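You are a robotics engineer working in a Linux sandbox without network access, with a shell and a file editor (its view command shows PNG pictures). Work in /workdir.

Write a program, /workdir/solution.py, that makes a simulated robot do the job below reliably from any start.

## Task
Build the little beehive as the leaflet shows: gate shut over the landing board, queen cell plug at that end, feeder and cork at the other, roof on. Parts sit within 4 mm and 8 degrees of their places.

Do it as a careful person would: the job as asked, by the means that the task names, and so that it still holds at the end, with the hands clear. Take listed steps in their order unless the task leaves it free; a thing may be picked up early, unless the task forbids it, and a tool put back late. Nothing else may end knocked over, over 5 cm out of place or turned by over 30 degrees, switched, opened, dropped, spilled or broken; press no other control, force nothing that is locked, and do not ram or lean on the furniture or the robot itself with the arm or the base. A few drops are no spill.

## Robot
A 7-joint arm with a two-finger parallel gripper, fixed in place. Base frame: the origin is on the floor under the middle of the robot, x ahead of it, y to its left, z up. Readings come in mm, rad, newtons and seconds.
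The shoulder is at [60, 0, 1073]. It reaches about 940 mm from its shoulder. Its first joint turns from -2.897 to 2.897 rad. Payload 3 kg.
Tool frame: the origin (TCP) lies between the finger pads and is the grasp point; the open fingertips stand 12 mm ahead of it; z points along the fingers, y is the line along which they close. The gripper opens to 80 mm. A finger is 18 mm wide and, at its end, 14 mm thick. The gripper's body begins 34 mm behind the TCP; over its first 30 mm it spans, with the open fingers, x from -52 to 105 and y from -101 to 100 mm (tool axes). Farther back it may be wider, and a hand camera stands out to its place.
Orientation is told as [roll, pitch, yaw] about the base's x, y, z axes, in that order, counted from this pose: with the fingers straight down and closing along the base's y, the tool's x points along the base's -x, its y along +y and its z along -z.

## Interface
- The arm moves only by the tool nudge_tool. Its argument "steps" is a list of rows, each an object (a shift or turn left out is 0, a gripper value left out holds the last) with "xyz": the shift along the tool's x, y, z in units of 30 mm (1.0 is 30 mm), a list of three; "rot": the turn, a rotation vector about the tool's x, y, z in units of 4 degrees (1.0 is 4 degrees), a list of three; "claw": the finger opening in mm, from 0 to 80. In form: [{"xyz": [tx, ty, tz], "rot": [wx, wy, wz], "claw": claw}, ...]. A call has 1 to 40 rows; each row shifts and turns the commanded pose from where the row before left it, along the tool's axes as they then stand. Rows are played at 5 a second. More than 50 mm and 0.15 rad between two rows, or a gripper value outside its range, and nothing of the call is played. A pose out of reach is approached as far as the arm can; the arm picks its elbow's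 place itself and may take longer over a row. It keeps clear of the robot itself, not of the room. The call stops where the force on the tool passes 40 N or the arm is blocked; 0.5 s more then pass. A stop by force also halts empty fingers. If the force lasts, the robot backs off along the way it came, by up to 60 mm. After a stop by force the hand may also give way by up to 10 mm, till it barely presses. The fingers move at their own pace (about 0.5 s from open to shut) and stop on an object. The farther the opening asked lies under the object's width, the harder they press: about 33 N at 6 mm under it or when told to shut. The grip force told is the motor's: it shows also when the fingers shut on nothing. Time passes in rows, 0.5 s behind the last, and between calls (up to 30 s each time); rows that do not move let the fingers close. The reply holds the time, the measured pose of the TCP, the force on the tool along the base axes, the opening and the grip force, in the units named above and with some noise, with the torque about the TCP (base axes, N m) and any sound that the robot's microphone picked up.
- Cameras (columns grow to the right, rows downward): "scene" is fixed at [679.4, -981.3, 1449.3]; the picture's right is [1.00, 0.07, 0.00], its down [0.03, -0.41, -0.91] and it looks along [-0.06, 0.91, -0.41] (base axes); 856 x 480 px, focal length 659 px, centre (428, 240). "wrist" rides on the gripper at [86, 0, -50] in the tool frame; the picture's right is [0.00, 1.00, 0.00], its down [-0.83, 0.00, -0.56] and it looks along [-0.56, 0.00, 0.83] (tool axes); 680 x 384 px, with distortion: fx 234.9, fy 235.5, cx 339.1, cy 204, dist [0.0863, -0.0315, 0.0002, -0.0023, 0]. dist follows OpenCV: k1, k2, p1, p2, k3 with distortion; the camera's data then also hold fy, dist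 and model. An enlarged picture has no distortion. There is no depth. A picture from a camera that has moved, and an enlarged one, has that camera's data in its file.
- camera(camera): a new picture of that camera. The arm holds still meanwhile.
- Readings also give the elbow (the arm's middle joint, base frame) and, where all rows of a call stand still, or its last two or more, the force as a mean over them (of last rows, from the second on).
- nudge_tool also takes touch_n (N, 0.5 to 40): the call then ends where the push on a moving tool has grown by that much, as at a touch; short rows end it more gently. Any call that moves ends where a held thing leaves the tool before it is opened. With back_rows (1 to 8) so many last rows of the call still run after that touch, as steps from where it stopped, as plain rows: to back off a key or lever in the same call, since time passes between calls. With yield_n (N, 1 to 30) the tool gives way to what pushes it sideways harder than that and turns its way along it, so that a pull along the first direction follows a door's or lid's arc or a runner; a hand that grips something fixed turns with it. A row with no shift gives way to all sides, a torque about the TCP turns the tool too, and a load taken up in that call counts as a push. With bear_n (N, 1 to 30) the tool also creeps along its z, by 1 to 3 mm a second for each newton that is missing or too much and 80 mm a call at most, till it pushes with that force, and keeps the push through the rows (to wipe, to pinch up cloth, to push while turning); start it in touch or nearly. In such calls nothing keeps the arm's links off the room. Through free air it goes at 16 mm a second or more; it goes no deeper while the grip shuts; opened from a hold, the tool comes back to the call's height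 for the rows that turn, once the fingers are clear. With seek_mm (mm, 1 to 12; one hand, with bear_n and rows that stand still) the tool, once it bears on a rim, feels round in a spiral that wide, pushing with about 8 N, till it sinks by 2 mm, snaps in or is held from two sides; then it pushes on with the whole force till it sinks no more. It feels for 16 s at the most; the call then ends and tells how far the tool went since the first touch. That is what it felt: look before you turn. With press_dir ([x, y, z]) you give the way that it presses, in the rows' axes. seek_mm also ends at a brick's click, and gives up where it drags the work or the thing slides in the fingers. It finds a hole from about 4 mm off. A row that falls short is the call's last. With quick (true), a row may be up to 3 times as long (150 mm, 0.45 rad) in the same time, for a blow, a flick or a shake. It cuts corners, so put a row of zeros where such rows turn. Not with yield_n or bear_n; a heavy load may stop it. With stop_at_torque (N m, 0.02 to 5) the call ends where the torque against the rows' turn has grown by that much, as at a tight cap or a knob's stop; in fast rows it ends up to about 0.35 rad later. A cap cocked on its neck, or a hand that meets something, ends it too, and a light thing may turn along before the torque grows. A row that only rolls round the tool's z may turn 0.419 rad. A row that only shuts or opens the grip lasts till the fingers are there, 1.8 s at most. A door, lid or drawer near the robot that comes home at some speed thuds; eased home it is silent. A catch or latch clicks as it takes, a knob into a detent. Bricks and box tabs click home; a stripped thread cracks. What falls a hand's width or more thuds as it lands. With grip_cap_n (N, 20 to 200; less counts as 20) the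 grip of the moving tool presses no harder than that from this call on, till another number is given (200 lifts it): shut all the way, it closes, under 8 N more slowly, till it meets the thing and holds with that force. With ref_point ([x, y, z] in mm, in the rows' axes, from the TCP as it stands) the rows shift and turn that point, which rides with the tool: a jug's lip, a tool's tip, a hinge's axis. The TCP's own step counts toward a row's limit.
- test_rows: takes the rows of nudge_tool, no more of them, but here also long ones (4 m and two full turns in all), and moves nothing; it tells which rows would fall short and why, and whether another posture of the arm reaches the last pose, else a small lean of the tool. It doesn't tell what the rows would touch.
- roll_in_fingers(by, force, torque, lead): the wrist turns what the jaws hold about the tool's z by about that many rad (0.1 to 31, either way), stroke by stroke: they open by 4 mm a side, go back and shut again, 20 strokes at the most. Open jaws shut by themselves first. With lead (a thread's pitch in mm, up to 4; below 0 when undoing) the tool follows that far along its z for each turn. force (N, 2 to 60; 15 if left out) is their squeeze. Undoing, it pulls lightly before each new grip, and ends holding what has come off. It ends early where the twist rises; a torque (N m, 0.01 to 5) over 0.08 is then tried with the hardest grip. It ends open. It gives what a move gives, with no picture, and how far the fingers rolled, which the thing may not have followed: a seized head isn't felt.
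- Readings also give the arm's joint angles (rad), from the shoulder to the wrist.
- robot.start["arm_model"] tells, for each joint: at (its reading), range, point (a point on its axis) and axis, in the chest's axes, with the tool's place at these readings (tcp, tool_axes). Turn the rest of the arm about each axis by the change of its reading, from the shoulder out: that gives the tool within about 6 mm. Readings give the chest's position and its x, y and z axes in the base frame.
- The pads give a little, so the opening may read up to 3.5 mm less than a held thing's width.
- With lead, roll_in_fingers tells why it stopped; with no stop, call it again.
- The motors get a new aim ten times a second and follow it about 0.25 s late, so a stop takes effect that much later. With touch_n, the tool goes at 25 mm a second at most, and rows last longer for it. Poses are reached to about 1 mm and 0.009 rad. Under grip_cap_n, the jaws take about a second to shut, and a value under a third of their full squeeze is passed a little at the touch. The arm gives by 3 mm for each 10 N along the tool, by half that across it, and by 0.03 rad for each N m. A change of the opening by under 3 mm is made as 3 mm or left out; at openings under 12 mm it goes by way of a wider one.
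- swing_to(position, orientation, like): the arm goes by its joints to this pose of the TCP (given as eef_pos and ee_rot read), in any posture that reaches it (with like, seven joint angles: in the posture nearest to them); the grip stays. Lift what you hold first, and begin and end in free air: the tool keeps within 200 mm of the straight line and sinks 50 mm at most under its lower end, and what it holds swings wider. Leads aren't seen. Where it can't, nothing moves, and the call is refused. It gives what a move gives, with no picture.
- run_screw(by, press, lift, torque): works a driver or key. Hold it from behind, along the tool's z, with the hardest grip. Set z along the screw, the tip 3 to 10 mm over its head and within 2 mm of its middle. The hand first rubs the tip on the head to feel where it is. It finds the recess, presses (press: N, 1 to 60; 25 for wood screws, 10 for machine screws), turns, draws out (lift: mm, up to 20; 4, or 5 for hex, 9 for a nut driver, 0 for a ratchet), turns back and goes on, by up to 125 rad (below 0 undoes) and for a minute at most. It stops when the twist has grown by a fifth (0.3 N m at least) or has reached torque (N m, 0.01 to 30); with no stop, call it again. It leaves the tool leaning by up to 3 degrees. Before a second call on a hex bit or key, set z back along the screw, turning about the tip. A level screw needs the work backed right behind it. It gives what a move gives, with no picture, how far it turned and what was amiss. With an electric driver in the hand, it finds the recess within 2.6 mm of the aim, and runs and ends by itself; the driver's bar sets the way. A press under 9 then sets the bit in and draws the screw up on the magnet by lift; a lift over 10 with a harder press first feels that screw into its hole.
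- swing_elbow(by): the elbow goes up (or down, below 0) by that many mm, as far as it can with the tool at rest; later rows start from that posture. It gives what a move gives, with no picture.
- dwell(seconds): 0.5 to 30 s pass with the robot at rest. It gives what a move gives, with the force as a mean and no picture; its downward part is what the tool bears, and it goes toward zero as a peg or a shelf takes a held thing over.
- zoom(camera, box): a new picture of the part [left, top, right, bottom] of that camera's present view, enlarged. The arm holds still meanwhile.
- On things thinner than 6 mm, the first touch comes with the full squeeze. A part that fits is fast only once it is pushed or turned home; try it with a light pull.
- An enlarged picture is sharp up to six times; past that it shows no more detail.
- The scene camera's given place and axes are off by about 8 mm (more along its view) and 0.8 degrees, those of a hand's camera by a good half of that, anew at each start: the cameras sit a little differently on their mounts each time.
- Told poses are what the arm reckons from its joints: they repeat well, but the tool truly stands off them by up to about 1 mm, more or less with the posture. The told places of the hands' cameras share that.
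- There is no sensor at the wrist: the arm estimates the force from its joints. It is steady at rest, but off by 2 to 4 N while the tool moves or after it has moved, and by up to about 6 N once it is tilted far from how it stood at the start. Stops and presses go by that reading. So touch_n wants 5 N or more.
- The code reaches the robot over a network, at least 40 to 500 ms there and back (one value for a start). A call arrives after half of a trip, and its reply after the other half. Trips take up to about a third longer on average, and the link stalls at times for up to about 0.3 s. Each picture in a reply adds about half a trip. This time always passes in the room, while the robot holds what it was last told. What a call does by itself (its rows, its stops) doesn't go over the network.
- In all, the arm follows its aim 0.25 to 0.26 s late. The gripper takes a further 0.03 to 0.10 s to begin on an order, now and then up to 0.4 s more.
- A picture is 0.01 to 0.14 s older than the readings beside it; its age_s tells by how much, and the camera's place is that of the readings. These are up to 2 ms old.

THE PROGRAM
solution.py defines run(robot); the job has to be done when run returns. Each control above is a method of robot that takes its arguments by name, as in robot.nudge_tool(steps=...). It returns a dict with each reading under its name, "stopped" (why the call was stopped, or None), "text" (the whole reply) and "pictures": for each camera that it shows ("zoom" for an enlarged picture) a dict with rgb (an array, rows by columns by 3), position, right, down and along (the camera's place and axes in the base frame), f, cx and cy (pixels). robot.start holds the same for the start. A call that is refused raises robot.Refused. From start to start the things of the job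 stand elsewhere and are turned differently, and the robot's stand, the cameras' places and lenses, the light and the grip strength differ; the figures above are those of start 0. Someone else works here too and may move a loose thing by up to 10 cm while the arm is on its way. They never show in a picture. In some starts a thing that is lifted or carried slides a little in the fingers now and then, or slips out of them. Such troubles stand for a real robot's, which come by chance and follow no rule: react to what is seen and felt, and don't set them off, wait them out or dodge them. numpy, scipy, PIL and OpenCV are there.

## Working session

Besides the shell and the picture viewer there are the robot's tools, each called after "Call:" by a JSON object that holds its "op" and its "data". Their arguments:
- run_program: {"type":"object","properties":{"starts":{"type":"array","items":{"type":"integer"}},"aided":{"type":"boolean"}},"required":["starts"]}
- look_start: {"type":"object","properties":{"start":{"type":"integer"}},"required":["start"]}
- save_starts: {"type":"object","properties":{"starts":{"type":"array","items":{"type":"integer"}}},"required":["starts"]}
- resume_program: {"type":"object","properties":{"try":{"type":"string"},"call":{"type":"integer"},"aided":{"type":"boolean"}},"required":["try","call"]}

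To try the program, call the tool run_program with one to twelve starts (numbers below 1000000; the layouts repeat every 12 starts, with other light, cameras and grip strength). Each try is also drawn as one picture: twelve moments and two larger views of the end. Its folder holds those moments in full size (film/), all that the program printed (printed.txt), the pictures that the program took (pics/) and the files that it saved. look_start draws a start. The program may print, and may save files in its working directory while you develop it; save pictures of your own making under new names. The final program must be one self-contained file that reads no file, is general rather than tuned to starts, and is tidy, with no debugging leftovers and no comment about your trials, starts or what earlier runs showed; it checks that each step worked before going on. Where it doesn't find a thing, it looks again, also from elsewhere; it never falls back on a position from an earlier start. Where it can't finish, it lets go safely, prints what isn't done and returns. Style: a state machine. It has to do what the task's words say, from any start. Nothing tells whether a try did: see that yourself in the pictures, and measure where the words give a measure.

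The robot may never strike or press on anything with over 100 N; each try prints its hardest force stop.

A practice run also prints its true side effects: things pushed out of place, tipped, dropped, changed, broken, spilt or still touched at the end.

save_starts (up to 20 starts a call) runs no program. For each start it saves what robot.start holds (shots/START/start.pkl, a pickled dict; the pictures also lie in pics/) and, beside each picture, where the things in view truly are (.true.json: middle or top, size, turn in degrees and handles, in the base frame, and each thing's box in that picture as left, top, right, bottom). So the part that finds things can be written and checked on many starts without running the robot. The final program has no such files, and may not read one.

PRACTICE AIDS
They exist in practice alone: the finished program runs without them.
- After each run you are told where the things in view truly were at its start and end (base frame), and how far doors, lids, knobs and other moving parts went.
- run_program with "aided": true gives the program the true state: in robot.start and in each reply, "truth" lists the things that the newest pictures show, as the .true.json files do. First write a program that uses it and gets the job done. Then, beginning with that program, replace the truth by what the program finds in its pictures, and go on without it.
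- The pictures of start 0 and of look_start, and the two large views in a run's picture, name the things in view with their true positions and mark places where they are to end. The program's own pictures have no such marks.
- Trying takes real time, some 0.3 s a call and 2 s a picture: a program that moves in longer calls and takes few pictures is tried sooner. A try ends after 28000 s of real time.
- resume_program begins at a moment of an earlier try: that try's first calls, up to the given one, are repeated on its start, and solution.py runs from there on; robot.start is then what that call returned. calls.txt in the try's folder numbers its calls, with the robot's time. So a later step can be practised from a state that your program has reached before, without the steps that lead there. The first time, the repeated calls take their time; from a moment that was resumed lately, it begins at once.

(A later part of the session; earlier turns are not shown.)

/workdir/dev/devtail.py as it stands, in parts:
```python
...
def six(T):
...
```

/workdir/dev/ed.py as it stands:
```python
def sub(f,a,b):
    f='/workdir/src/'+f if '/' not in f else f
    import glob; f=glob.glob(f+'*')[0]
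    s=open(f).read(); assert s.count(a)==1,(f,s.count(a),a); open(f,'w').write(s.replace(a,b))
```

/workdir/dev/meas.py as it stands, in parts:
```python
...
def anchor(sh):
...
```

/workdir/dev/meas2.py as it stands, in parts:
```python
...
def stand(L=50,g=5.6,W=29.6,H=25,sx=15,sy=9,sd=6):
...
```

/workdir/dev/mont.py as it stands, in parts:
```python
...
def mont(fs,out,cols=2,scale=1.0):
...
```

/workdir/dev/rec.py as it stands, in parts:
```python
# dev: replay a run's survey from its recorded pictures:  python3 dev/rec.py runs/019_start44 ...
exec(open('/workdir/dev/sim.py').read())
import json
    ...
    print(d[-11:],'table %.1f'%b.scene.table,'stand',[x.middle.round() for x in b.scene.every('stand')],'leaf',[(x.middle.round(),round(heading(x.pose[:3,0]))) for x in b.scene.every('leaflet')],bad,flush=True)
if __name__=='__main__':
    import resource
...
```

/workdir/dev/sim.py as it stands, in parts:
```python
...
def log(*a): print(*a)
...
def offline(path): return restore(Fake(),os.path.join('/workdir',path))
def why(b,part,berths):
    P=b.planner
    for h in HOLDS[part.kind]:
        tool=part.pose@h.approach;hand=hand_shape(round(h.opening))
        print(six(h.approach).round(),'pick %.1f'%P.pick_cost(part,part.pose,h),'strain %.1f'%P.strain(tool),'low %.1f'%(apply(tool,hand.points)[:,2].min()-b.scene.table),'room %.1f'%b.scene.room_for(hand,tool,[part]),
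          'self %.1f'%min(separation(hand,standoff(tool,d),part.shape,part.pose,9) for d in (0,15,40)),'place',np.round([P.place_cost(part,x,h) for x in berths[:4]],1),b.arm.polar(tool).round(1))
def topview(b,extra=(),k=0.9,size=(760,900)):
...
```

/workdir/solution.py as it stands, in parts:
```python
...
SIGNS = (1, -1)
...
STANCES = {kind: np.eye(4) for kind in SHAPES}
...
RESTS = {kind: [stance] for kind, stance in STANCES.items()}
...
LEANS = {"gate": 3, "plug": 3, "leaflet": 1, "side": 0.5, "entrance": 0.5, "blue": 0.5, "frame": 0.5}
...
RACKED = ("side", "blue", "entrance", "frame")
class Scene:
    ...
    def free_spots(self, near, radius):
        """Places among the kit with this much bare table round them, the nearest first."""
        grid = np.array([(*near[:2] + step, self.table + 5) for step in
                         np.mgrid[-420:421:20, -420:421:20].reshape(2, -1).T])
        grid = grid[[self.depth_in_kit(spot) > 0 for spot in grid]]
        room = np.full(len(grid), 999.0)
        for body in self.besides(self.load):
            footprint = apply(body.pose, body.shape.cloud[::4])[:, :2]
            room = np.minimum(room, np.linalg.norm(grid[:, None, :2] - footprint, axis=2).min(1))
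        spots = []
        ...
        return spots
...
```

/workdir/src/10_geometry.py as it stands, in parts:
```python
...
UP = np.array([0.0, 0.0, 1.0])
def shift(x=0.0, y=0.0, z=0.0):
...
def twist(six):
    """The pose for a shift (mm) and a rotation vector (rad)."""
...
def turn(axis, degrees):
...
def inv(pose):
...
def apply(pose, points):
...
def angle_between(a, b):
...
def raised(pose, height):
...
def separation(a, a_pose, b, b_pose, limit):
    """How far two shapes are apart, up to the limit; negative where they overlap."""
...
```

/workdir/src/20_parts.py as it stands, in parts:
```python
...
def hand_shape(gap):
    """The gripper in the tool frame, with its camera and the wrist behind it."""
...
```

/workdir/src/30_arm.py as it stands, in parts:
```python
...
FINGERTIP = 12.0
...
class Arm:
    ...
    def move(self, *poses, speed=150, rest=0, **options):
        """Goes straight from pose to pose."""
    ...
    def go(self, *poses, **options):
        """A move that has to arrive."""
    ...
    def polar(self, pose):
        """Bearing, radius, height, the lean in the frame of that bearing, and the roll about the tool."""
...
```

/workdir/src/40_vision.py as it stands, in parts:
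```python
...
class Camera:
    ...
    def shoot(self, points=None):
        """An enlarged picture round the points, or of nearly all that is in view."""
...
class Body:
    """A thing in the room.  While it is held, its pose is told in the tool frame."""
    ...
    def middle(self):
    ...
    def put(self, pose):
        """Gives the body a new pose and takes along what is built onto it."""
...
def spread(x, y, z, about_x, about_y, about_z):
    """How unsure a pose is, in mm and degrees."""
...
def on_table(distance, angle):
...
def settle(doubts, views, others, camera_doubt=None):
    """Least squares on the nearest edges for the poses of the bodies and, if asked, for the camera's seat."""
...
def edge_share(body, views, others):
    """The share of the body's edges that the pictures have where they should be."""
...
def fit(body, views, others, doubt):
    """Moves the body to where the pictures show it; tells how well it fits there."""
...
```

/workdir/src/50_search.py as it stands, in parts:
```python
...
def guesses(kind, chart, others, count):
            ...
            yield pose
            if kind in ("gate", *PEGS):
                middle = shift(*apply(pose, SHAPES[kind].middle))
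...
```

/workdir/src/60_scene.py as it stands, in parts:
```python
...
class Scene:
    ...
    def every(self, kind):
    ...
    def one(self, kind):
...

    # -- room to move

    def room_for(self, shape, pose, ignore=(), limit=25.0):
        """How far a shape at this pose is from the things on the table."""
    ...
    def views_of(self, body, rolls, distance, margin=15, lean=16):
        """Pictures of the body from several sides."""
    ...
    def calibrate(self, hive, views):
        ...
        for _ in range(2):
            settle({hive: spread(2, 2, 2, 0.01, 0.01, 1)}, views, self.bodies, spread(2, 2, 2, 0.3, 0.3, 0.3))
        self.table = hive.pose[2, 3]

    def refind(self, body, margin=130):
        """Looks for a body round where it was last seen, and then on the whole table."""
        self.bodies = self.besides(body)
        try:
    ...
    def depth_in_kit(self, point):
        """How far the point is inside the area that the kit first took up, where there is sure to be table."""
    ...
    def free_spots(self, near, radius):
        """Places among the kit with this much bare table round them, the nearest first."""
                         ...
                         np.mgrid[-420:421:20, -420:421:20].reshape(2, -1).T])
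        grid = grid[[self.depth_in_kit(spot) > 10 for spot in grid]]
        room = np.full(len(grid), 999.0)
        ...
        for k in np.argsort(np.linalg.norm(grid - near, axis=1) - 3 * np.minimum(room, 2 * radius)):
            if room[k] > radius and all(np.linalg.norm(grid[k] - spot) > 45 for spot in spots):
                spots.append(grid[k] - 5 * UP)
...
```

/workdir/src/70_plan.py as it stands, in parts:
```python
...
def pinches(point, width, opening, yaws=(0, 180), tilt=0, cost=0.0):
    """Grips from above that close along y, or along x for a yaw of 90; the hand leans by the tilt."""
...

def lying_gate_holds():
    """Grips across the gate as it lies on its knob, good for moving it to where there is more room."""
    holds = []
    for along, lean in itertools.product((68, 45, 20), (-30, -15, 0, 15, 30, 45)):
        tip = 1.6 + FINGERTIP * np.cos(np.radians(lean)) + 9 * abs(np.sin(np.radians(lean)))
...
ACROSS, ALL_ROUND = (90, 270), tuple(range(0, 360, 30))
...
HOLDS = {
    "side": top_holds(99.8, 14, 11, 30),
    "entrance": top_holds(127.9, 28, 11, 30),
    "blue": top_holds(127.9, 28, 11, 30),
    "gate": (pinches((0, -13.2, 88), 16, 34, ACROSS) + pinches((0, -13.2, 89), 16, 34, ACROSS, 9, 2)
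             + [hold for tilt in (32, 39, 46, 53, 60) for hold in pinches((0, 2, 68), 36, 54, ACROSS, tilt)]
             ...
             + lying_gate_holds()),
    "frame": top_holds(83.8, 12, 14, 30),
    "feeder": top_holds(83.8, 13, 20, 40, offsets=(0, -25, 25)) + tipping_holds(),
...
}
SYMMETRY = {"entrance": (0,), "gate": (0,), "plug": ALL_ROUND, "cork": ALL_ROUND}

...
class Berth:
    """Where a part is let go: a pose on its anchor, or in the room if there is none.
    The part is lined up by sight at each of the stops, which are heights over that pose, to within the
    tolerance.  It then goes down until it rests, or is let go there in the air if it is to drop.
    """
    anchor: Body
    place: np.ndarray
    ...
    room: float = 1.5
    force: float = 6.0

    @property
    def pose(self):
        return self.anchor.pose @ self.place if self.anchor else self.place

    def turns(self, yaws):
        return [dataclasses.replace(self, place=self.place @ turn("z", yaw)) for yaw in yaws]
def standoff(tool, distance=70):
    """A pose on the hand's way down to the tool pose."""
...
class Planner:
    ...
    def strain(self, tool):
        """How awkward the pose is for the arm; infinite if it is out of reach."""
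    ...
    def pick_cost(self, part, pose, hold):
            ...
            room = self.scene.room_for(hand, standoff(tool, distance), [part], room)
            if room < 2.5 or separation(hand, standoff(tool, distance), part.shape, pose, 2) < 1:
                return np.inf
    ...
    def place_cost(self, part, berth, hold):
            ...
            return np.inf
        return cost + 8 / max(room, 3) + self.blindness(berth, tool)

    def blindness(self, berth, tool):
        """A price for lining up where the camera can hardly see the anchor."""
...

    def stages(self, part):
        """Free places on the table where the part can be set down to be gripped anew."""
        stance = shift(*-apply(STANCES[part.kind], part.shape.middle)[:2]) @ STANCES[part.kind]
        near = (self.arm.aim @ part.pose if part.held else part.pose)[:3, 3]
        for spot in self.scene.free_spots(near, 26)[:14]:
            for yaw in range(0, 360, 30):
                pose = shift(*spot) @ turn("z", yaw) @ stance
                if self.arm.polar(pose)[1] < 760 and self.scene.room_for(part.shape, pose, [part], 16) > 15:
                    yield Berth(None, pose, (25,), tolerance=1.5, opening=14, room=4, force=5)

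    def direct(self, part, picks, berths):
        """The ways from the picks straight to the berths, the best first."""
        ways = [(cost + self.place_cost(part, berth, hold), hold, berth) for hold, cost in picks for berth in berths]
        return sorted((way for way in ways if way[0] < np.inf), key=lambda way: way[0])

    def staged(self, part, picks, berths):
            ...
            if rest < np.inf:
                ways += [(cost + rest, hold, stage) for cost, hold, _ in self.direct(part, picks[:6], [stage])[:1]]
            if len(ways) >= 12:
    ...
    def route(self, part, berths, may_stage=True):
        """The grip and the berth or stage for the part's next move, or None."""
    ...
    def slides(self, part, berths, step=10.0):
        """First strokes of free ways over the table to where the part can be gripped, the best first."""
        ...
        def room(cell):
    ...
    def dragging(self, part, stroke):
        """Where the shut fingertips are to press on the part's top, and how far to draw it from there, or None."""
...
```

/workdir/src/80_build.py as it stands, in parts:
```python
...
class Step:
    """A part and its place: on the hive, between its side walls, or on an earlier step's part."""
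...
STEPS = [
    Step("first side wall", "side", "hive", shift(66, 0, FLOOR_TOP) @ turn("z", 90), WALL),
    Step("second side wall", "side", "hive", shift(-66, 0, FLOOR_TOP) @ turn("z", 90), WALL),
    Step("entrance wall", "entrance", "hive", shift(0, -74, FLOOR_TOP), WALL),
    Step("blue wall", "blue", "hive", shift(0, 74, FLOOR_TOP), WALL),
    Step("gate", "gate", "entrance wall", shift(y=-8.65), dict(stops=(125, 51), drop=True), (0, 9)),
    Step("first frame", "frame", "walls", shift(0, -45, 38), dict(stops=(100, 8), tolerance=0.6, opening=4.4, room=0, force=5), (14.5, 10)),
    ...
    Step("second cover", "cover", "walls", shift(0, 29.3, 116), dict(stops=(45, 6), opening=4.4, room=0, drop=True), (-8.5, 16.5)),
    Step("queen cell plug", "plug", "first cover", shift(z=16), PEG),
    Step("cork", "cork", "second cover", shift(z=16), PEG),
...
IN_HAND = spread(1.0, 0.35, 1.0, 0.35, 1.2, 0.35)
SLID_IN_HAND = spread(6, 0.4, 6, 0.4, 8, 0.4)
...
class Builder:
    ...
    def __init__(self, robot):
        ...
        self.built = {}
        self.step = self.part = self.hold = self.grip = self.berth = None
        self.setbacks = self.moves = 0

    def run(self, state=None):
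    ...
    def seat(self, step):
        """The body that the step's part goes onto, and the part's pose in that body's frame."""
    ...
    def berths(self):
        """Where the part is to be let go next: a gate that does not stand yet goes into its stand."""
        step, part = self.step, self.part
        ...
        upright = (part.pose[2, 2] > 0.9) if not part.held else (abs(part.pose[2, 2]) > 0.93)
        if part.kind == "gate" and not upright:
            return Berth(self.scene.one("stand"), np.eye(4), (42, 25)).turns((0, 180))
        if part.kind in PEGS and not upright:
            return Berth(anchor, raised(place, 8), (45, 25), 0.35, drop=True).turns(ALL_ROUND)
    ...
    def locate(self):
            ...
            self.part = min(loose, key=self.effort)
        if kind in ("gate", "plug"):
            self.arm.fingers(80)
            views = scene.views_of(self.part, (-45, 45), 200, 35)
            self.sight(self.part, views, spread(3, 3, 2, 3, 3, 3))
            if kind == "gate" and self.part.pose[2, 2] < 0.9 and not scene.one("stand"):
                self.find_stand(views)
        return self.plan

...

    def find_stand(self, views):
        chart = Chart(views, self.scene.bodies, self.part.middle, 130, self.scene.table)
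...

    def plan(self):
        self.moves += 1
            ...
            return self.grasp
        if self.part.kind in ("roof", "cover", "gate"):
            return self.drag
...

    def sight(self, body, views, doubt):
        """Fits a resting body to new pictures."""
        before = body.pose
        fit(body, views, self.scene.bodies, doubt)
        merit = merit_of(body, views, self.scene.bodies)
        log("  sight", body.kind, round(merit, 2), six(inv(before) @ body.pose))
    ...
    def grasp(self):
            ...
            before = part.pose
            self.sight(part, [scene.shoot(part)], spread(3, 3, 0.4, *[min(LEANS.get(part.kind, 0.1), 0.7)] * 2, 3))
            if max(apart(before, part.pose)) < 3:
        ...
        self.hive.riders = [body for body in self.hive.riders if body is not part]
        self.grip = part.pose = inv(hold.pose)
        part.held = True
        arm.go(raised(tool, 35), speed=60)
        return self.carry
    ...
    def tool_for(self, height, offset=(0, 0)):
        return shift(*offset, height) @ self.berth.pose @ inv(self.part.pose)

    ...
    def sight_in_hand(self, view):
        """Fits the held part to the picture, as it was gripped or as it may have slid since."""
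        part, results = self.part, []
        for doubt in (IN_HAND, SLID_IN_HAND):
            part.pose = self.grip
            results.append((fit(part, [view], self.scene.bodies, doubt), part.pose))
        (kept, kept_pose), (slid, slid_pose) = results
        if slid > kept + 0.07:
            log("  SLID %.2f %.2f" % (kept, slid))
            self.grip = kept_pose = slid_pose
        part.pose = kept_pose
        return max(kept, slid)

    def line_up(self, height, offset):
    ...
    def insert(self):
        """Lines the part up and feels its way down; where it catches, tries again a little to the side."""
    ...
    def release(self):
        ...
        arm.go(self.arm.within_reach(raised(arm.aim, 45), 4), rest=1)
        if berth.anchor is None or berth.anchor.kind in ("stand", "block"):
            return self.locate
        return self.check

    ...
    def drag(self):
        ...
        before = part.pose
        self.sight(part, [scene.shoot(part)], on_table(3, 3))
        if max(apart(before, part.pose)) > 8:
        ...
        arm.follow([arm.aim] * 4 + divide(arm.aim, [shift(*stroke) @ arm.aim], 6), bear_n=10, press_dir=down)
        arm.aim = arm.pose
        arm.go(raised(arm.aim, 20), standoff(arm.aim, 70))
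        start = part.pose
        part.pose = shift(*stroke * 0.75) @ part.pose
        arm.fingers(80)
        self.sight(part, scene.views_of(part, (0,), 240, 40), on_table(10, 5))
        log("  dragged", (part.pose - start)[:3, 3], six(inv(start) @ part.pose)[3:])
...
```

View /tmp/m.png

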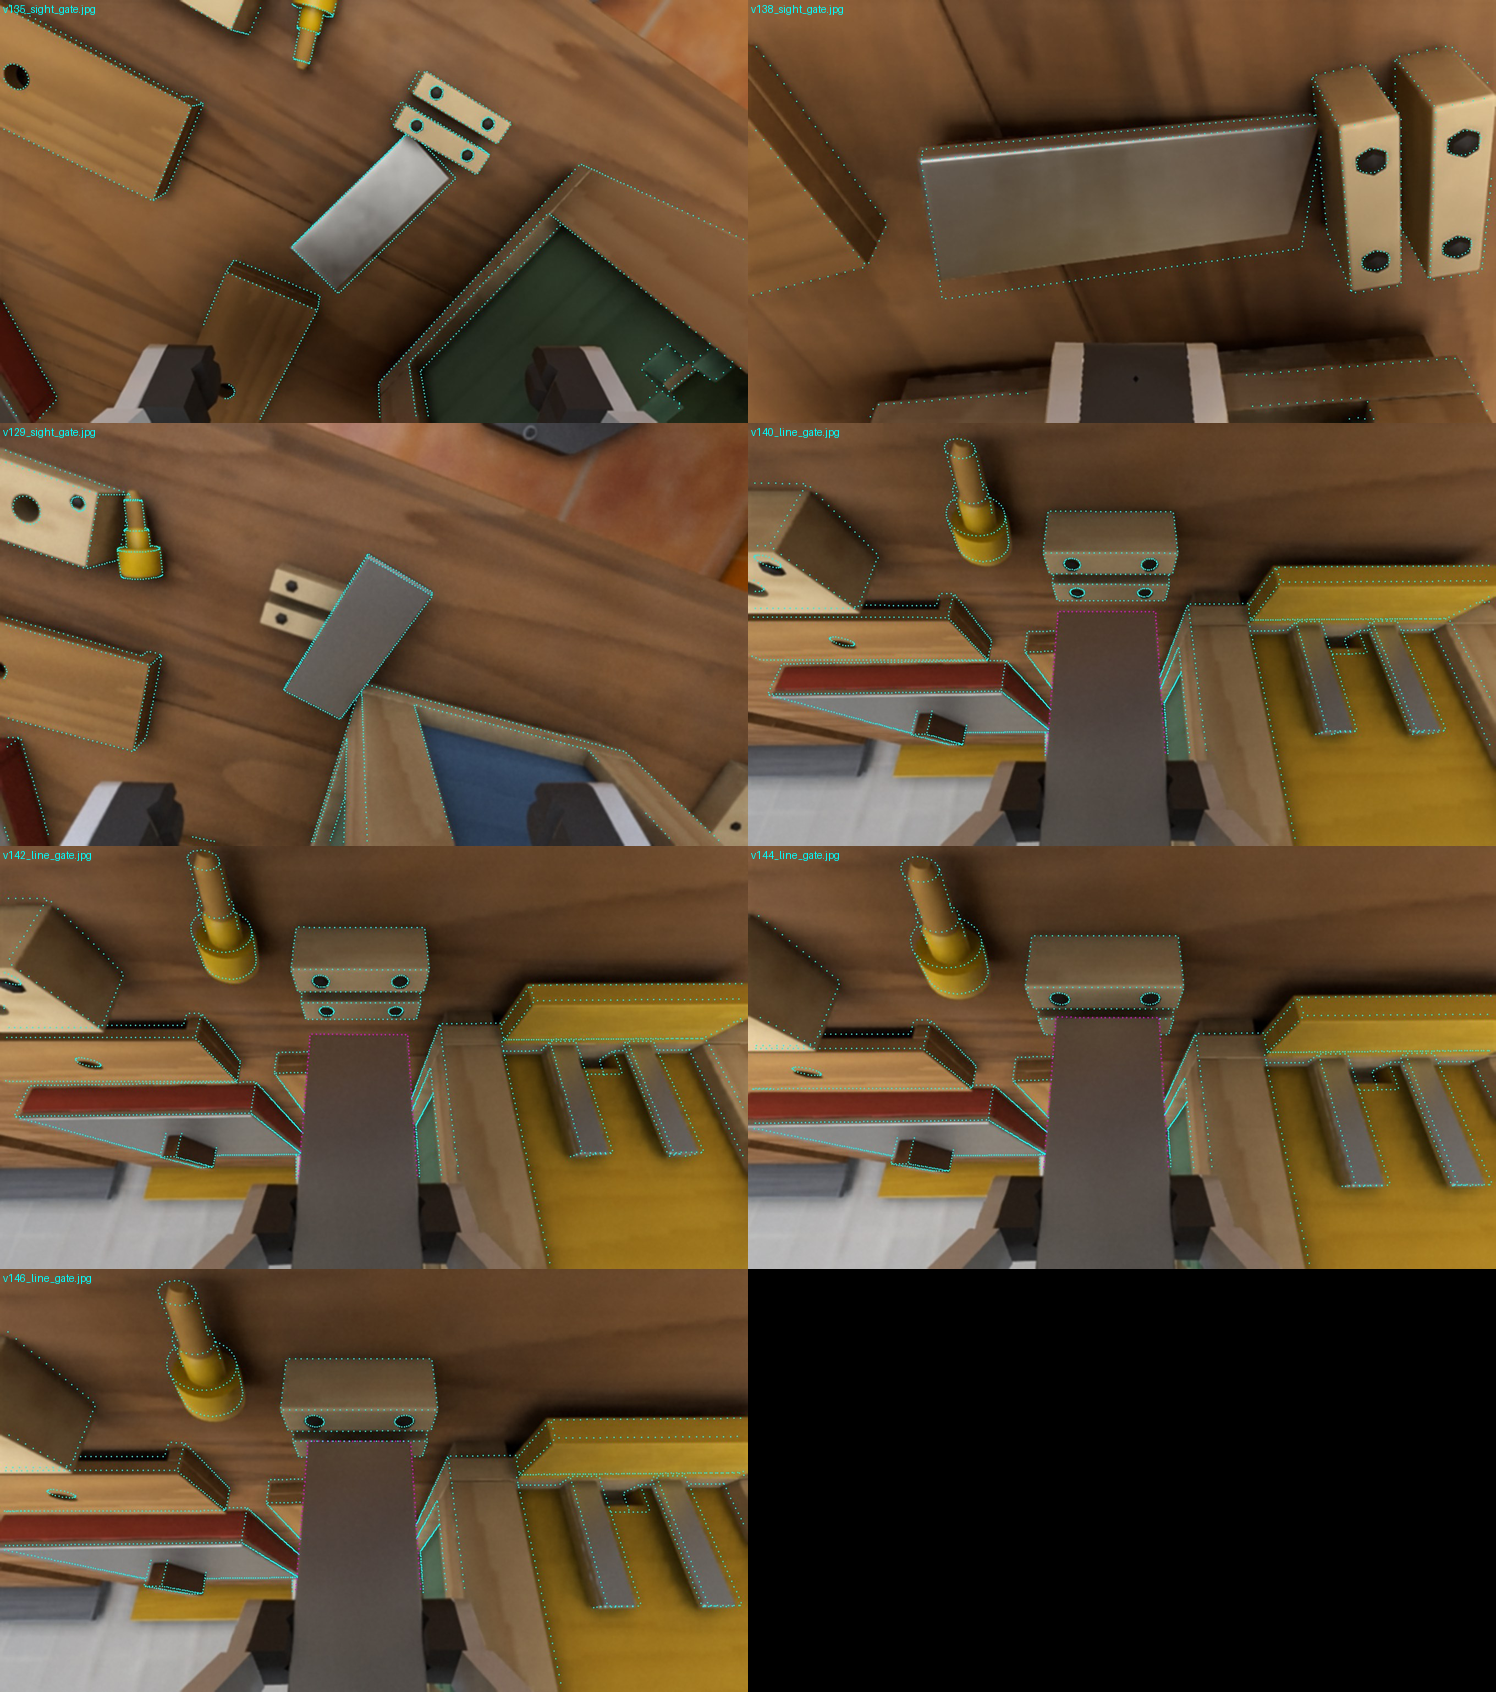

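```bash
cd /workdir
python3 - <<'E'
import sys; sys.path.insert(0,'dev'); from ed import sub
sub('70_','''def lying_gate_holds():
    """Grips across the gate as it lies on its knob, good for moving it to where there is more room."""
    holds = []
    for along, lean in''','''def gate_holds():
    """Grips on the knob; across the top, clear of the wall behind the rails; and lower down, for moving it aside."""
    holds = pinches((0, -7.5, 93.5), 20, 36, cost=6)
    for tilt, point in ((0, (-13.2, 88)), (9, (-13.2, 89)), (-15, (-13.5, 88)), (-30, (-15, 87)), (-45, (-19.5, 79)),
                        (-55, (-19.5, 79))):
        holds += pinches((0, *point), 16, 34, ACROSS, tilt, abs(tilt) / 15)
    for tilt in (32, 39, 46, 51):
        sin, cos = np.sin(np.radians(tilt)), np.cos(np.radians(tilt))
        corner = np.array([-3, 83 - 5.5 * cos / sin])
        holds += pinches((0, *corner + (FINGERTIP * sin - 9 * cos, FINGERTIP * cos + 9 * sin)), 36, 52, ACROSS, tilt)
    for along, lean in''')
s=open('src/70_plan.py').read()
a=s.index('    "gate": (pinches'); b=s.index('    "frame": top_holds')
s=s[:a]+'    "gate": gate_holds(),\n'+s[b:]
open('src/70_plan.py','w').write(s)
sub('70_','''    force: float = 6.0
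''','''    force: float = 6.0
    slant: float = 0.0
    price: float = 0.0
''')
sub('70_','''    tolerance.  It then goes down until it rests, or is let go there in the air if it is to drop.
''','''    tolerance.  It then goes down until it rests, or is let go there in the air if it is to drop.
    Above the last stop it may come in at a slant along its y axis.
''')
sub('70_','''    def turns(self, yaws):''','''    def over(self, height):
        return raised(self.pose, height) @ shift(y=self.slant * max(0, height - self.stops[-1]))

    def turns(self, yaws):''')
sub('70_','''        return cost + 8 / max(room, 3) + self.blindness(berth, tool)''','''        return cost + 8 / max(room, 3) + berth.price + self.blindness(berth, tool)''')
sub('80_','''    Step("gate", "gate", "entrance wall", shift(y=-8.65), dict(stops=(125, 51), drop=True), (0, 9)),''',
'''    Step("gate", "gate", "entrance wall", shift(y=-8.65), {}),''')
sub('80_','''        """Where the part is to be let go next: a gate that does not stand yet goes into its stand."""''','''        """Where the part may be let go.  The gate slides along its wall into the rails, and drops the rest of the way."""''')
sub('80_','''        if part.kind == "gate" and not upright:
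            return Berth(self.scene.one("stand"), np.eye(4), (42, 25)).turns((0, 180))
''','''        if part.kind == "gate":
            return [Berth(anchor, place @ shift(0, 0.6, height), (135 - height, 60 - height), drop=True, room=0.5,
                          force=5, slant=-0.05, price=height / 10) for height in (9, 46.3, 47.5)]
''')
sub('80_','''            self.sight(self.part, views, spread(3, 3, 2, 3, 3, 3))
            if kind == "gate" and self.part.pose[2, 2] < 0.9 and not scene.one("stand"):
                self.find_stand(views)
''','''            self.sight(self.part, views)
''')
s=open('src/80_build.py').read()
a=s.index('    def find_stand'); b=s.index('    def plan(self)')
s=s[:a]+s[b:]
open('src/80_build.py','w').write(s)
sub('80_','''        if self.part.kind in ("roof", "cover", "gate"):''','''        if self.part.kind in ("roof", "cover") or (self.part.kind == "gate" and self.part.pose[2, 1] > 0.9):''')
sub('80_','''    def sight(self, body, views, doubt):
        """Fits a resting body to new pictures."""
        before = body.pose
        fit(body, views, self.scene.bodies, doubt)
''','''    def sight(self, body, views, distance=3, angle=3):
        """Fits a resting body to new pictures, as it rested before or as it may have tilted."""
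        before, lean = body.pose, LEANS.get(body.kind, 0.1)
        fit_either(body, views, self.scene.bodies, spread(distance, distance, 0.4, *[min(lean, 0.7)] * 2, angle),
                   spread(distance, distance, 2.5, *[max(lean, 2)] * 2, angle))
''')
sub('80_','''            self.sight(part, [scene.shoot(part)], spread(3, 3, 0.4, *[min(LEANS.get(part.kind, 0.1), 0.7)] * 2, 3))''','''            self.sight(part, [scene.shoot(part)])''')
sub('80_','''        self.sight(part, [scene.shoot(part)], on_table(3, 3))''','''        self.sight(part, [scene.shoot(part)])''')
sub('80_','''scene.views_of(part, (0,), 240, 40), on_table(10, 5))''','''scene.views_of(part, (0,), 240, 40), 10, 5)''')
sub('80_','''        return shift(*offset, height) @ self.berth.pose @ inv(self.part.pose)''','''        return shift(*offset) @ self.berth.over(height) @ inv(self.part.pose)''')
sub('80_','''        part, results = self.part, []
        for doubt in (IN_HAND, SLID_IN_HAND):
            part.pose = self.grip
            results.append((fit(part, [view], self.scene.bodies, doubt), part.pose))
        (kept, kept_pose), (slid, slid_pose) = results
        if slid > kept + 0.07:
            log("  SLID %.2f %.2f" % (kept, slid))
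            self.grip = kept_pose = slid_pose
        part.pose = kept_pose
        return max(kept, slid)
''','''        part, bodies = self.part, self.scene.bodies
        part.pose = self.grip
        if fit_either(part, [view], bodies, IN_HAND, SLID_IN_HAND):
            log("  SLID")
            self.grip, self.hand_views = part.pose, []
        self.hand_views = self.hand_views[:2] + [view]
        settle({part: IN_HAND}, self.hand_views, bodies)
        return edge_share(part, [view], bodies)
''')
sub('80_','''        self.grip = part.pose = inv(hold.pose)
''','''        self.grip = part.pose = inv(hold.pose)
        self.hand_views = []
''')
sub('80_','''        self.step = self.part = self.hold = self.grip = self.berth = None
''','''        self.step = self.part = self.hold = self.grip = self.berth = None
        self.hand_views = []
''')
sub('80_','''        if berth.anchor is None or berth.anchor.kind in ("stand", "block"):
            return self.locate
        return self.check''','''        return self.check if berth.anchor else self.locate''')
sub('80_','''        if kind in ("gate", "plug"):''','''        if kind in ("gate", *PEGS):''')
s=open('src/40_vision.py').read()
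s=s.rstrip('\n')+'''


def fit_either(body, views, others, narrow, wide):
    """Fits the body within the narrow doubt, unless the wide one does clearly better; tells whether it did."""
    start = body.pose
    share, pose = fit(body, views, others, narrow), body.pose
    body.put(start)
    if fit(body, views, others, wide) > share + 0.07:
        return True
    body.put(pose)
    return False
'''
open('src/40_vision.py','w').write(s+'\n')
sub('80_','''        arm.aim = arm.pose
        arm.go(raised(arm.aim, 20), standoff(arm.aim, 70))''','''        arm.aim = arm.pose
        arm.move(raised(arm.aim, 20))
        arm.move(standoff(arm.aim, 50))''')
E
cat > dev/gdry.py <<'E'
# plan the gate in each layout (optionally with random poses):  python3 dev/gdry.py N seeds
exec(open('/workdir/dev/sim.py').read())
def build_to(b,name):
    for st in STEPS:
        if st.name==name: b.step=st;return
        p=next(x for x in b.scene.every(st.kind) if x not in b.built.values());a,pl=b.seat(st);p.pose=a.pose@pl;b.built[st.name]=p
def chain(b):
    out=[]
    for it in range(5):
        B=b.berths();r=b.planner.route(b.part,B)
        if not r:
            S=b.planner.slides(b.part,B);d=next(filter(None,(b.planner.dragging(b.part,x) for x in S[:8])),None)
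            if not d: return out+['FAIL']
            out.append('drag%s'%d[1][:2].round());b.part.pose=shift(*d[1]*.9)@b.part.pose;continue
        h,be=r;t=be.pose@h.pose
        out.append('%s h%d(%.0f/%.0f)%s'%('place' if be.anchor else 'stage',HOLDS[b.part.kind].index(h),b.planner.pick_cost(b.part,b.part.pose,h),b.planner.place_cost(b.part,be,h),'B' if b.planner.blindness(be,t) else ''))
        b.part.pose=be.pose
        if be.anchor: return out
    return out+['LOOP']
if __name__=='__main__':
  kind={'gate':'gate','plug':'queen cell plug'}[sys.argv[1]];n=int(sys.argv[2])
  for k in map(int,sys.argv[3:]):
    rnd=np.random.default_rng(k)
    for j in range(n):
        b=offline('dev/L/ck%d.pkl'%(1000+k));sc=b.scene
        if not sc.one('stand'): sc.bodies.append(Body('stand',shift(558,148,740)@turn('z',-48)))
        b.part=sc.one(sys.argv[1]);home=sc.one('stand') if kind=='gate' else sc.one('block')
        while j:
            if j==1 and kind=='gate': b.part.pose=home.pose@turn('z',180*(k%2));break
            b.part.pose=shift(*home.middle[:2]+rnd.uniform(-110,110,2),740)@turn('z',rnd.uniform(0,360))@shift(*-apply(STANCES[b.part.kind],b.part.shape.middle)[:2])@STANCES[b.part.kind]
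            if sc.room_for(b.part.shape,b.part.pose,[b.part])>0 and sc.depth_in_kit(b.part.middle)>-45: break
        build_to(b,kind);t0=time.time();print(k,j,*chain(b),'%.0fs'%(time.time()-t0),end=' | ',flush=True)
    print()
E
(python3 dev/gdry.py gate 2 0 1 2 3 4 5 > /tmp/a1 2>&1 &  python3 dev/gdry.py gate 2 6 7 8 9 10 11 > /tmp/a2 2>&1; wait); cat /tmp/a1 /tmp/a2
```

```text
0 0 FAIL 2s | 0 1 place h2(1/6) 0s | 
1 0 stage h38(2/1) place h18(1/10) 3s | 1 1 place h2(2/6) 0s | 
2 0 place h15(4/15)B 0s | 2 1 place h14(3/9) 0s | 
3 0 place h20(2/10) 0s | 3 1 place h2(0/4) 0s | 
4 0 place h2(1/4) 0s | 4 1 place h0(8/8) 0s | 
5 0 stage h39(4/2) place h20(3/10) 2s | 5 1 place h10(4/4) 0s | 
6 0 FAIL 4s | 6 1 place h14(3/9) 1s | 
7 0 place h18(1/10) 0s | 7 1 place h2(1/4) 0s | 
8 0 place h18(1/11) 0s | 8 1 place h11(5/5) 0s | 
9 0 drag[-46. -51.] drag[-66. -27.] stage h27(4/1) place h18(2/10) 6s | 9 1 place h10(4/4) 0s | 
10 0 place h18(1/10) 0s | 10 1 place h1(7/8) 0s | 
11 0 drag[ 26. -25.] place h18(3/10) 2s | 11 1 place h1(7/9) 0s | 
```

```bash
cd /workdir; cat > /tmp/t3.py <<'E'
__name__='x'
exec(open('/workdir/dev/gdry.py').read())
for k in (0,6,9):
    b=offline('dev/L/ck%d.pkl'%(1000+k));sc=b.scene
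    if not sc.one('stand'): sc.bodies.append(Body('stand',shift(558,148,740)@turn('z',-48)))
    b.part=sc.one('gate');build_to(b,'gate');P=b.planner;B=b.berths()
    picks=[(i,round(P.pick_cost(b.part,b.part.pose,h),1)) for i,h in enumerate(HOLDS['gate'])]
    print(k,[p for p in picks if p[1]<1e9],'spots',len(sc.free_spots(b.part.middle,26)),'stages',len(list(P.stages(b.part))))
    print('  onward',[(HOLDS['gate'].index(h),round(c)) for c,h,_ in P.direct(b.part,[(h,0) for h in HOLDS['gate']],B)])
    for i in range(46,58,2):
        h=HOLDS['gate'][i];tool=b.part.pose@h.approach;hand=hand_shape(52)
        print('   ',i,six(h.pose)[:3].round(),'strain %.1f'%P.strain(tool),'low %.1f'%(apply(tool,hand.points)[:,2].min()-740),[(x.kind,round(separation(hand,tool,x.shape,x.pose,9),1)) for x in sc.bodies if separation(hand,tool,x.shape,x.pose,9)<3])
E
python3 /tmp/t3.py
```

```text
0 [(54, np.float64(5.6)), (55, np.float64(5.0)), (56, np.float64(6.3)), (57, np.float64(4.9))] spots 24 stages 6
  onward [(6, 5), (2, 6), (0, 8), (2, 8), (4, 8), (2, 8), (4, 8), (1, 8), (6, 9), (6, 9), (7, 10), (3, 10), (14, 10), (14, 10), (16, 11), (16, 11), (18, 11), (18, 12), (20, 12), (20, 12), (3, 12), (5, 12), (3, 12), (5, 12), (7, 13), (7, 14), (15, 15), (15, 15), (17, 15), (17, 15), (19, 16), (19, 16), (21, 16), (21, 16)]
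    46 [ 0. 10. 20.] strain 2.6 low -14.7 [('hive', np.float64(-25.5)), ('side', np.float64(-24.1)), ('blue', np.float64(-15.4))]
    48 [ 0.  9. 20.] strain 1.9 low 13.0 [('hive', np.float64(-25.2)), ('side', np.float64(-20.2)), ('blue', np.float64(-25.4)), ('stand', np.float64(2.3))]
    50 [ 0.  7. 20.] strain 1.4 low 21.7 [('hive', np.float64(-25.5)), ('side', np.float64(-4.0)), ('blue', np.float64(-24.2)), ('stand', np.float64(0.8))]
    52 [ 0.  9. 20.] strain 1.2 low 25.1 [('hive', np.float64(-6.5)), ('blue', np.float64(-7.6))]
    54 [ 0. 10. 20.] strain 1.2 low 26.1 []
    56 [ 0. 10. 20.] strain 1.4 low 24.6 []
6 [(32, np.float64(4.3))] spots 25 stages 7
  onward [(6, 3), (2, 4), (10, 4), (8, 5), (12, 6), (2, 6), (11, 6), (4, 6), (2, 6), (4, 6), (6, 7), (6, 7), (13, 7), (1, 8), (8, 8), (10, 8), (0, 8), (10, 8), (8, 9), (14, 9), (14, 9), (16, 9), (12, 9), (16, 9), (12, 10), (18, 10), (11, 10), (18, 10), (11, 10), (20, 10), (20, 11), (7, 11), (13, 11), (13, 11), (3, 12), (9, 13), (3, 14), (5, 14), (3, 14), (5, 14), (7, 15), (7, 15), (9, 16), (9, 16), (15, 16), (15, 17), (17, 17), (17, 17), (19, 18), (19, 18), (21, 18), (21, 18)]
    46 [ 0. 10. 20.] strain 0.7 low -1.6 [('entrance', np.float64(-7.6)), ('stand', np.float64(-9.7))]
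    48 [ 0.  9. 20.] strain 0.4 low -1.6 [('entrance', np.float64(0.3))]
    50 [ 0.  7. 20.] strain 0.3 low -1.6 []
    52 [ 0.  9. 20.] strain 0.4 low -1.5 []
    54 [ 0. 10. 20.] strain 0.7 low -1.5 []
    56 [ 0. 10. 20.] strain 1.3 low -1.6 []
9 [] spots 29 stages 21
  onward [(6, 3), (2, 4), (10, 4), (8, 5), (11, 5), (12, 6), (2, 6), (4, 6), (2, 6), (4, 6), (13, 7), (6, 7), (6, 7), (1, 8), (8, 8), (10, 8), (0, 8), (10, 8), (8, 9), (14, 9), (14, 9), (16, 9), (11, 9), (12, 9), (16, 9), (11, 10), (12, 10), (18, 10), (18, 10), (20, 10), (7, 10), (13, 10), (20, 10), (13, 11), (3, 11), (9, 12), (3, 13), (5, 13), (3, 13), (5, 13), (7, 14), (7, 14), (9, 15), (9, 16), (15, 16), (15, 16), (17, 16), (17, 16), (19, 17), (19, 17), (21, 17), (21, 17)]
    46 [ 0. 10. 20.] strain inf low -0.3 [('hive', np.float64(-16.6)), ('side', np.float64(-9.3)), ('entrance', np.float64(-3.0)), ('stand', np.float64(-6.1))]
    48 [ 0.  9. 20.] strain inf low -0.3 [('hive', np.float64(-8.7)), ('stand', np.float64(-5.7))]
    50 [ 0.  7. 20.] strain inf low -0.5 [('stand', np.float64(-4.3))]
    52 [ 0.  9. 20.] strain inf low -0.4 [('stand', np.float64(-4.8))]
    54 [ 0. 10. 20.] strain inf low -0.4 [('stand', np.float64(-4.9))]
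    56 [ 0. 10. 20.] strain inf low -0.3 [('stand', np.float64(-5.8))]
```

```bash
cd /workdir; python3 - <<'E'
import sys; sys.path.insert(0,'dev'); from ed import sub
sub('70_','''        for spot in self.scene.free_spots(near, 26)[:14]:
            for yaw in range(0, 360, 30):
                pose = shift(*spot) @ turn("z", yaw) @ stance
                if self.arm.polar(pose)[1] < 760 and self.scene.room_for(part.shape, pose, [part], 16) > 15:
                    yield''','''        for spot, yaw in itertools.product(self.scene.free_spots(near, 26), range(0, 360, 30)):
            pose = shift(*spot) @ turn("z", yaw) @ stance
            if self.arm.polar(pose)[1] < 780 and self.scene.room_for(part.shape, pose, [part], 9) > 8:
                yield''')
sub('60_','''all(np.linalg.norm(grid[k] - spot) > 45 for spot in spots)''','''all(np.linalg.norm(grid[k] - spot) > 35 for spot in spots)''')
sub('60_','''        grid = grid[[self.depth_in_kit(spot) > 10 for spot in grid]]''','''        grid = grid[[self.depth_in_kit(spot) > 0 for spot in grid]]''')
sub('60_','''    # -- room to move
''','''    def rested(self, body):
        """The body's pose, set right down on the table if it nearly rests there."""
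        for rest in RESTS[body.kind]:
            upward = body.pose[:3, :3] @ rest[2, :3]
            rise = self.table + apply(rest, body.shape.middle)[2] - body.middle[2]
            if angle_between(upward, UP) < 6 and abs(rise) < 5:
                return raised(body.pivot @ twist([0, 0, 0, *np.cross(upward, UP)]) @ inv(body.pivot) @ body.pose, rise)
        return body.pose

    # -- room to move
''')
sub('60_','''                   spread(2, 2, 2, 0.3, 0.3, 0.3))
        return views''','''                   spread(2, 2, 2, 0.3, 0.3, 0.3))
        for body in self.bodies:
            if body.kind in ("feeder", "gate", *SMALL):
                body.pose = self.rested(body)
                settle({body: on_table(2, 2)}, views, self.bodies)
        return views''')
sub('80_','''        before, lean = body.pose, LEANS.get(body.kind, 0.1)
''','''        before, lean = body.pose, LEANS.get(body.kind, 0.1)
        if body.kind not in RACKED:
            body.put(self.scene.rested(body))
''')
E
(python3 dev/rec.py runs/019_start{36,37,38,39,40,41} > /tmp/a1 2>&1 &  python3 dev/rec.py runs/019_start{42,43,44,45,46,47} > /tmp/a2 2>&1; wait); cat /tmp/a1 /tmp/a2 | grep -v MB | cut -c1-200 | sed 's/leaf.*)\] \[/[/' | grep -v '\[\]$'
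```

```text
019_start38 table 740.0 stand [array([486., 218., 752.])] [('cork stopper', 'missing')]
```

```bash
cd /workdir; (python3 dev/gdry.py gate 6 0 1 2 3 4 5 > /tmp/a1 2>&1 &  python3 dev/gdry.py gate 6 6 7 8 9 10 11 > /tmp/a2 2>&1; wait); cat /tmp/a1 /tmp/a2
```

```text
0 0 FAIL 4s | 0 1 place h2(1/6) 0s | 0 2 place h18(1/11) 0s | 0 3 stage h23(5/4) place h18(1/11) 3s | 0 4 place h18(2/11) 0s | 0 5 drag[-53.  40.] place h15(3/15)B 3s | 
1 0 stage h38(2/1) place h18(1/10) 2s | 1 1 place h2(2/6) 0s | 1 2 stage h38(3/1) place h18(2/10) 2s | 1 3 place h17(2/15)B 0s | 1 4 stage h50(4/1) place h18(1/10) 2s | 1 5 stage h27(2/2) place h18(1/10) 2s | 
2 0 place h15(4/15)B 0s | 2 1 place h14(4/9) 0s | 2 2 place h18(1/10) 0s | 2 3 FAIL 2s | 2 4 drag[-24.  27.] place h18(3/10) 2s | 2 5 place h18(3/10) 0s | 
3 0 place h20(3/10) 1s | 3 1 place h2(0/4) 0s | 3 2 stage h51(3/3) place h18(2/10) 3s | 3 3 place h18(1/10) 1s | 3 4 place h21(1/19)B 0s | 3 5 stage h38(4/1) place h18(1/10) 2s | 
4 0 place h10(4/4) 0s | 4 1 place h0(8/8) 0s | 4 2 drag[-57.  43.] drag[-11.   3.] place h18(2/10) 3s | 4 3 drag[-19.  26.] place h18(3/10) 4s | 4 4 stage h25(3/2) place h20(3/10) 3s | 4 5 place h19(2/18)B 0s | 
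5 0 stage h38(4/1) place h20(1/10) 3s | 5 1 place h10(4/4) 0s | 5 2 stage h39(2/2) place h18(2/10) 3s | 5 3 place h18(1/10) 0s | 5 4 FAIL 2s | 5 5 FAIL 2s | 
6 0 drag[ 48. -46.] drag[ 51. -44.] FAIL 12s | 6 1 place h14(3/9) 1s | 6 2 place h18(1/10) 0s | 6 3 place h18(1/10) 0s | 6 4 drag[ 28. -23.] drag[-44.  54.] drag[-47.  52.] drag[-48.  52.] drag[-42.  55.] LOOP 16s | 6 5 FAIL 2s | 
7 0 place h18(1/10) 1s | 7 1 place h2(1/4) 0s | 7 2 place h18(1/10) 0s | 7 3 FAIL 3s | 7 4 drag[30. 35.] place h19(2/17)B 3s | 7 5 FAIL 6s | 
8 0 place h18(1/11) 1s | 8 1 place h11(5/5) 0s | 8 2 stage h27(3/1) place h18(1/11) 3s | 8 3 drag[-24.  29.] stage h41(3/1) place h18(2/11) 9s | 8 4 place h20(3/11) 0s | 8 5 stage h50(3/1) place h18(1/11) 2s | 
9 0 drag[-47. -51.] drag[-51. -28.] drag[-16.   1.] stage h25(3/2) place h20(2/10) 7s | 9 1 place h10(4/4) 0s | 9 2 stage h24(3/1) place h20(1/10) 4s | 9 3 stage h39(3/2) place h18(2/10) 5s | 9 4 drag[-17.  67.] FAIL 6s | 9 5 place h18(1/10) 1s | 
10 0 place h18(1/10) 1s | 10 1 place h1(7/8) 0s | 10 2 FAIL 3s | 10 3 FAIL 3s | 10 4 place h18(1/10) 0s | 10 5 place h18(2/10) 0s | 
11 0 drag[ 27. -31.] place h20(2/11) 2s | 11 1 place h1(7/9) 0s | 11 2 stage h40(3/1) place h20(3/11) 3s | 11 3 stage h41(4/2) place h20(4/11) 2s | 11 4 place h18(3/10) 0s | 11 5 stage h36(3/2) place h20(4/11) 2s | 
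```

```bash
cd /workdir; cat > /tmp/t3.py <<'E'
__name__='x'
exec(open('/workdir/dev/gdry.py').read())
ims=[]
for k in (0,6):
    b=offline('dev/L/ck%d.pkl'%(1000+k));sc=b.scene
    if not sc.one('stand'): sc.bodies.append(Body('stand',shift(558,148,740)@turn('z',-48)))
    b.part=sc.one('gate');build_to(b,'gate');P=b.planner;B=b.berths()
    picks=[(h,P.pick_cost(b.part,b.part.pose,h)) for h in HOLDS['gate']];picks=[p for p in picks if p[1]<1e9]
    ex=[];n=[0,0,0]
    for st in P.stages(b.part):
        on=[i for i in range(14,22) if P.pick_cost(b.part,st.pose,HOLDS['gate'][i])<1e9];d=P.direct(b.part,picks,[st])
        n[0]+=1;n[1]+=bool(on);n[2]+=bool(d)
        ex.append((b.part.shape,st.pose,(255,0,0) if on else (0,0,255) if d else (220,220,220),''))
    print(k,[HOLDS['gate'].index(h) for h,c in picks],n)
    ims.append(topview(b,ex,k=0.9,size=(620,900)))
mont(ims,'/tmp/m.png',2,.9)
E
python3 /tmp/t3.py
```

```text
0 [54, 55, 56, 57] [79, 4, 4]
6 [32, 40, 41, 42, 43, 44, 50, 51, 52, 53, 54, 55, 56] [62, 2, 11]
```

View /tmp/m.png

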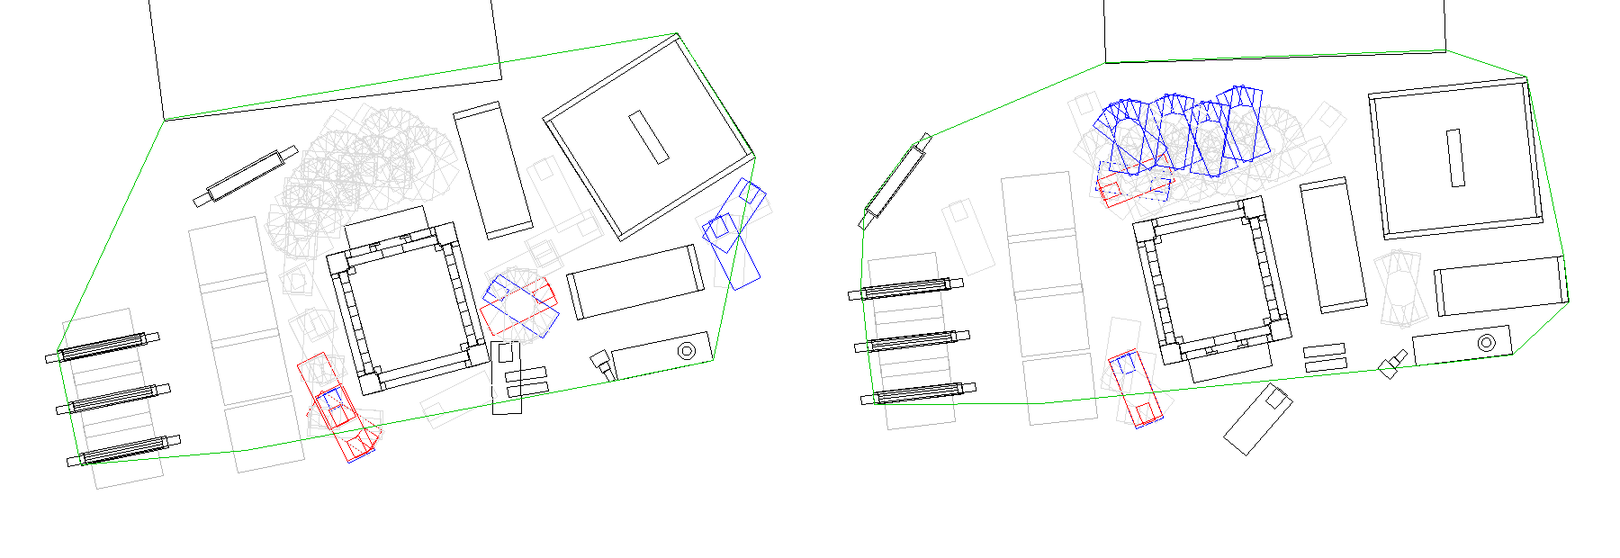

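```bash
cd /workdir; python3 - <<'E'
import sys; sys.path.insert(0,'dev'); from ed import sub
s=open('src/70_plan.py').read()
a=s.index('    def stages(self'); b=s.index('    def direct(self')
s=s[:a]+'''    def stages(self, part):
        """Free places where the part can be set down to be gripped anew: on the table, or on a loose flat part."""
        scene = self.scene
        stance = shift(*-apply(STANCES[part.kind], part.shape.middle)[:2]) @ STANCES[part.kind]
        near = (self.arm.aim @ part.pose if part.held else part.pose)[:3, 3]
        places = [shift(*spot) @ turn("z", yaw) for spot in scene.free_spots(near, 26) for yaw in range(0, 360, 30)]
        if part.kind == "gate":
            places = [body.pose @ shift(*spot) @ turn("z", yaw + 180 * half) for kind, spot, yaws in SHELVES
                      for body in scene.every(kind) for yaw in yaws for half in (0, 1)] + places
        for place in places:
            if self.arm.polar(place)[1] < 790 and scene.room_for(part.shape, raised(place @ stance, 9), [part], 9) > 8:
                yield Berth(None, place @ stance, (25,), tolerance=1.5, opening=14, room=1.2, force=5)

'''+s[b:]
open('src/70_plan.py','w').write(s)
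sub('70_','''SYMMETRY = {''','''SHELVES = [("cover", (0, 0, 16), (80, 100)), *[("roof", (0, 54 * a, 28), (65, 90, 115)) for a in SIGNS],
           *[("roof", (64 * a, 0, 28), (0,)) for a in SIGNS]]
SYMMETRY = {''')
sub('70_','''            if room < 2.5 or separation''','''            if room < (1.2 if distance == 0 and part.kind == "gate" else 2.5) or separation''')
sub('70_','''self.direct(part, picks[:6], [stage])[:1]]''','''self.direct(part, picks[:12], [stage])[:1]]''')
E
sed -i 's/if room < (1.2 if distance == 0 and part.kind == "gate" else 2.5) or separation/if room < 2 or separation/' src/70_plan.py
(python3 dev/gdry.py gate 6 0 1 2 3 4 5 > /tmp/a1 2>&1 &  python3 dev/gdry.py gate 6 6 7 8 9 10 11 > /tmp/a2 2>&1; wait); cat /tmp/a1 /tmp/a2 | sed 's/([0-9/]*)//g; s/ place h[0-9]* [0-9]*s/./g'
```

```text
0 0 FAIL 4s | 0 1. | 0 2. | 0 3 stage h23. | 0 4. | 0 5 drag[-53.  40.] place h15B 3s | 
1 0 stage h38. | 1 1. | 1 2 stage h38. | 1 3 place h17B 0s | 1 4 stage h50. | 1 5 stage h27. | 
2 0 place h15B 0s | 2 1. | 2 2. | 2 3 FAIL 3s | 2 4 place h15B 0s | 2 5. | 
3 0. | 3 1. | 3 2 stage h51. | 3 3. | 3 4 place h21B 0s | 3 5 stage h38. | 
4 0. | 4 1. | 4 2 drag[-57.  43.] place h15B 2s | 4 3 stage h53 place h21B 3s | 4 4 stage h25. | 4 5 place h19B 0s | 
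5 0 stage h38. | 5 1. | 5 2 stage h39. | 5 3. | 5 4 FAIL 2s | 5 5 FAIL 2s | 
6 0 stage h51. | 6 1. | 6 2. | 6 3. | 6 4 stage h27. | 6 5 FAIL 2s | 
7 0. | 7 1. | 7 2. | 7 3 FAIL 3s | 7 4 drag[30. 35.] place h19B 3s | 7 5 FAIL 6s | 
8 0. | 8 1. | 8 2 stage h27. | 8 3 drag[-24.  29.] stage h41. | 8 4. | 8 5 stage h50. | 
9 0 drag[-47. -51.] drag[-51. -28.] drag[-16.   1.] stage h25. | 9 1. | 9 2 stage h24. | 9 3 stage h39. | 9 4 drag[-17.  67.] stage h24. | 9 5. | 
10 0. | 10 1. | 10 2 FAIL 3s | 10 3 FAIL 3s | 10 4. | 10 5. | 
11 0 drag[ 27. -31.]. | 11 1. | 11 2 stage h40. | 11 3 stage h41. | 11 4. | 11 5 stage h36. | 
```

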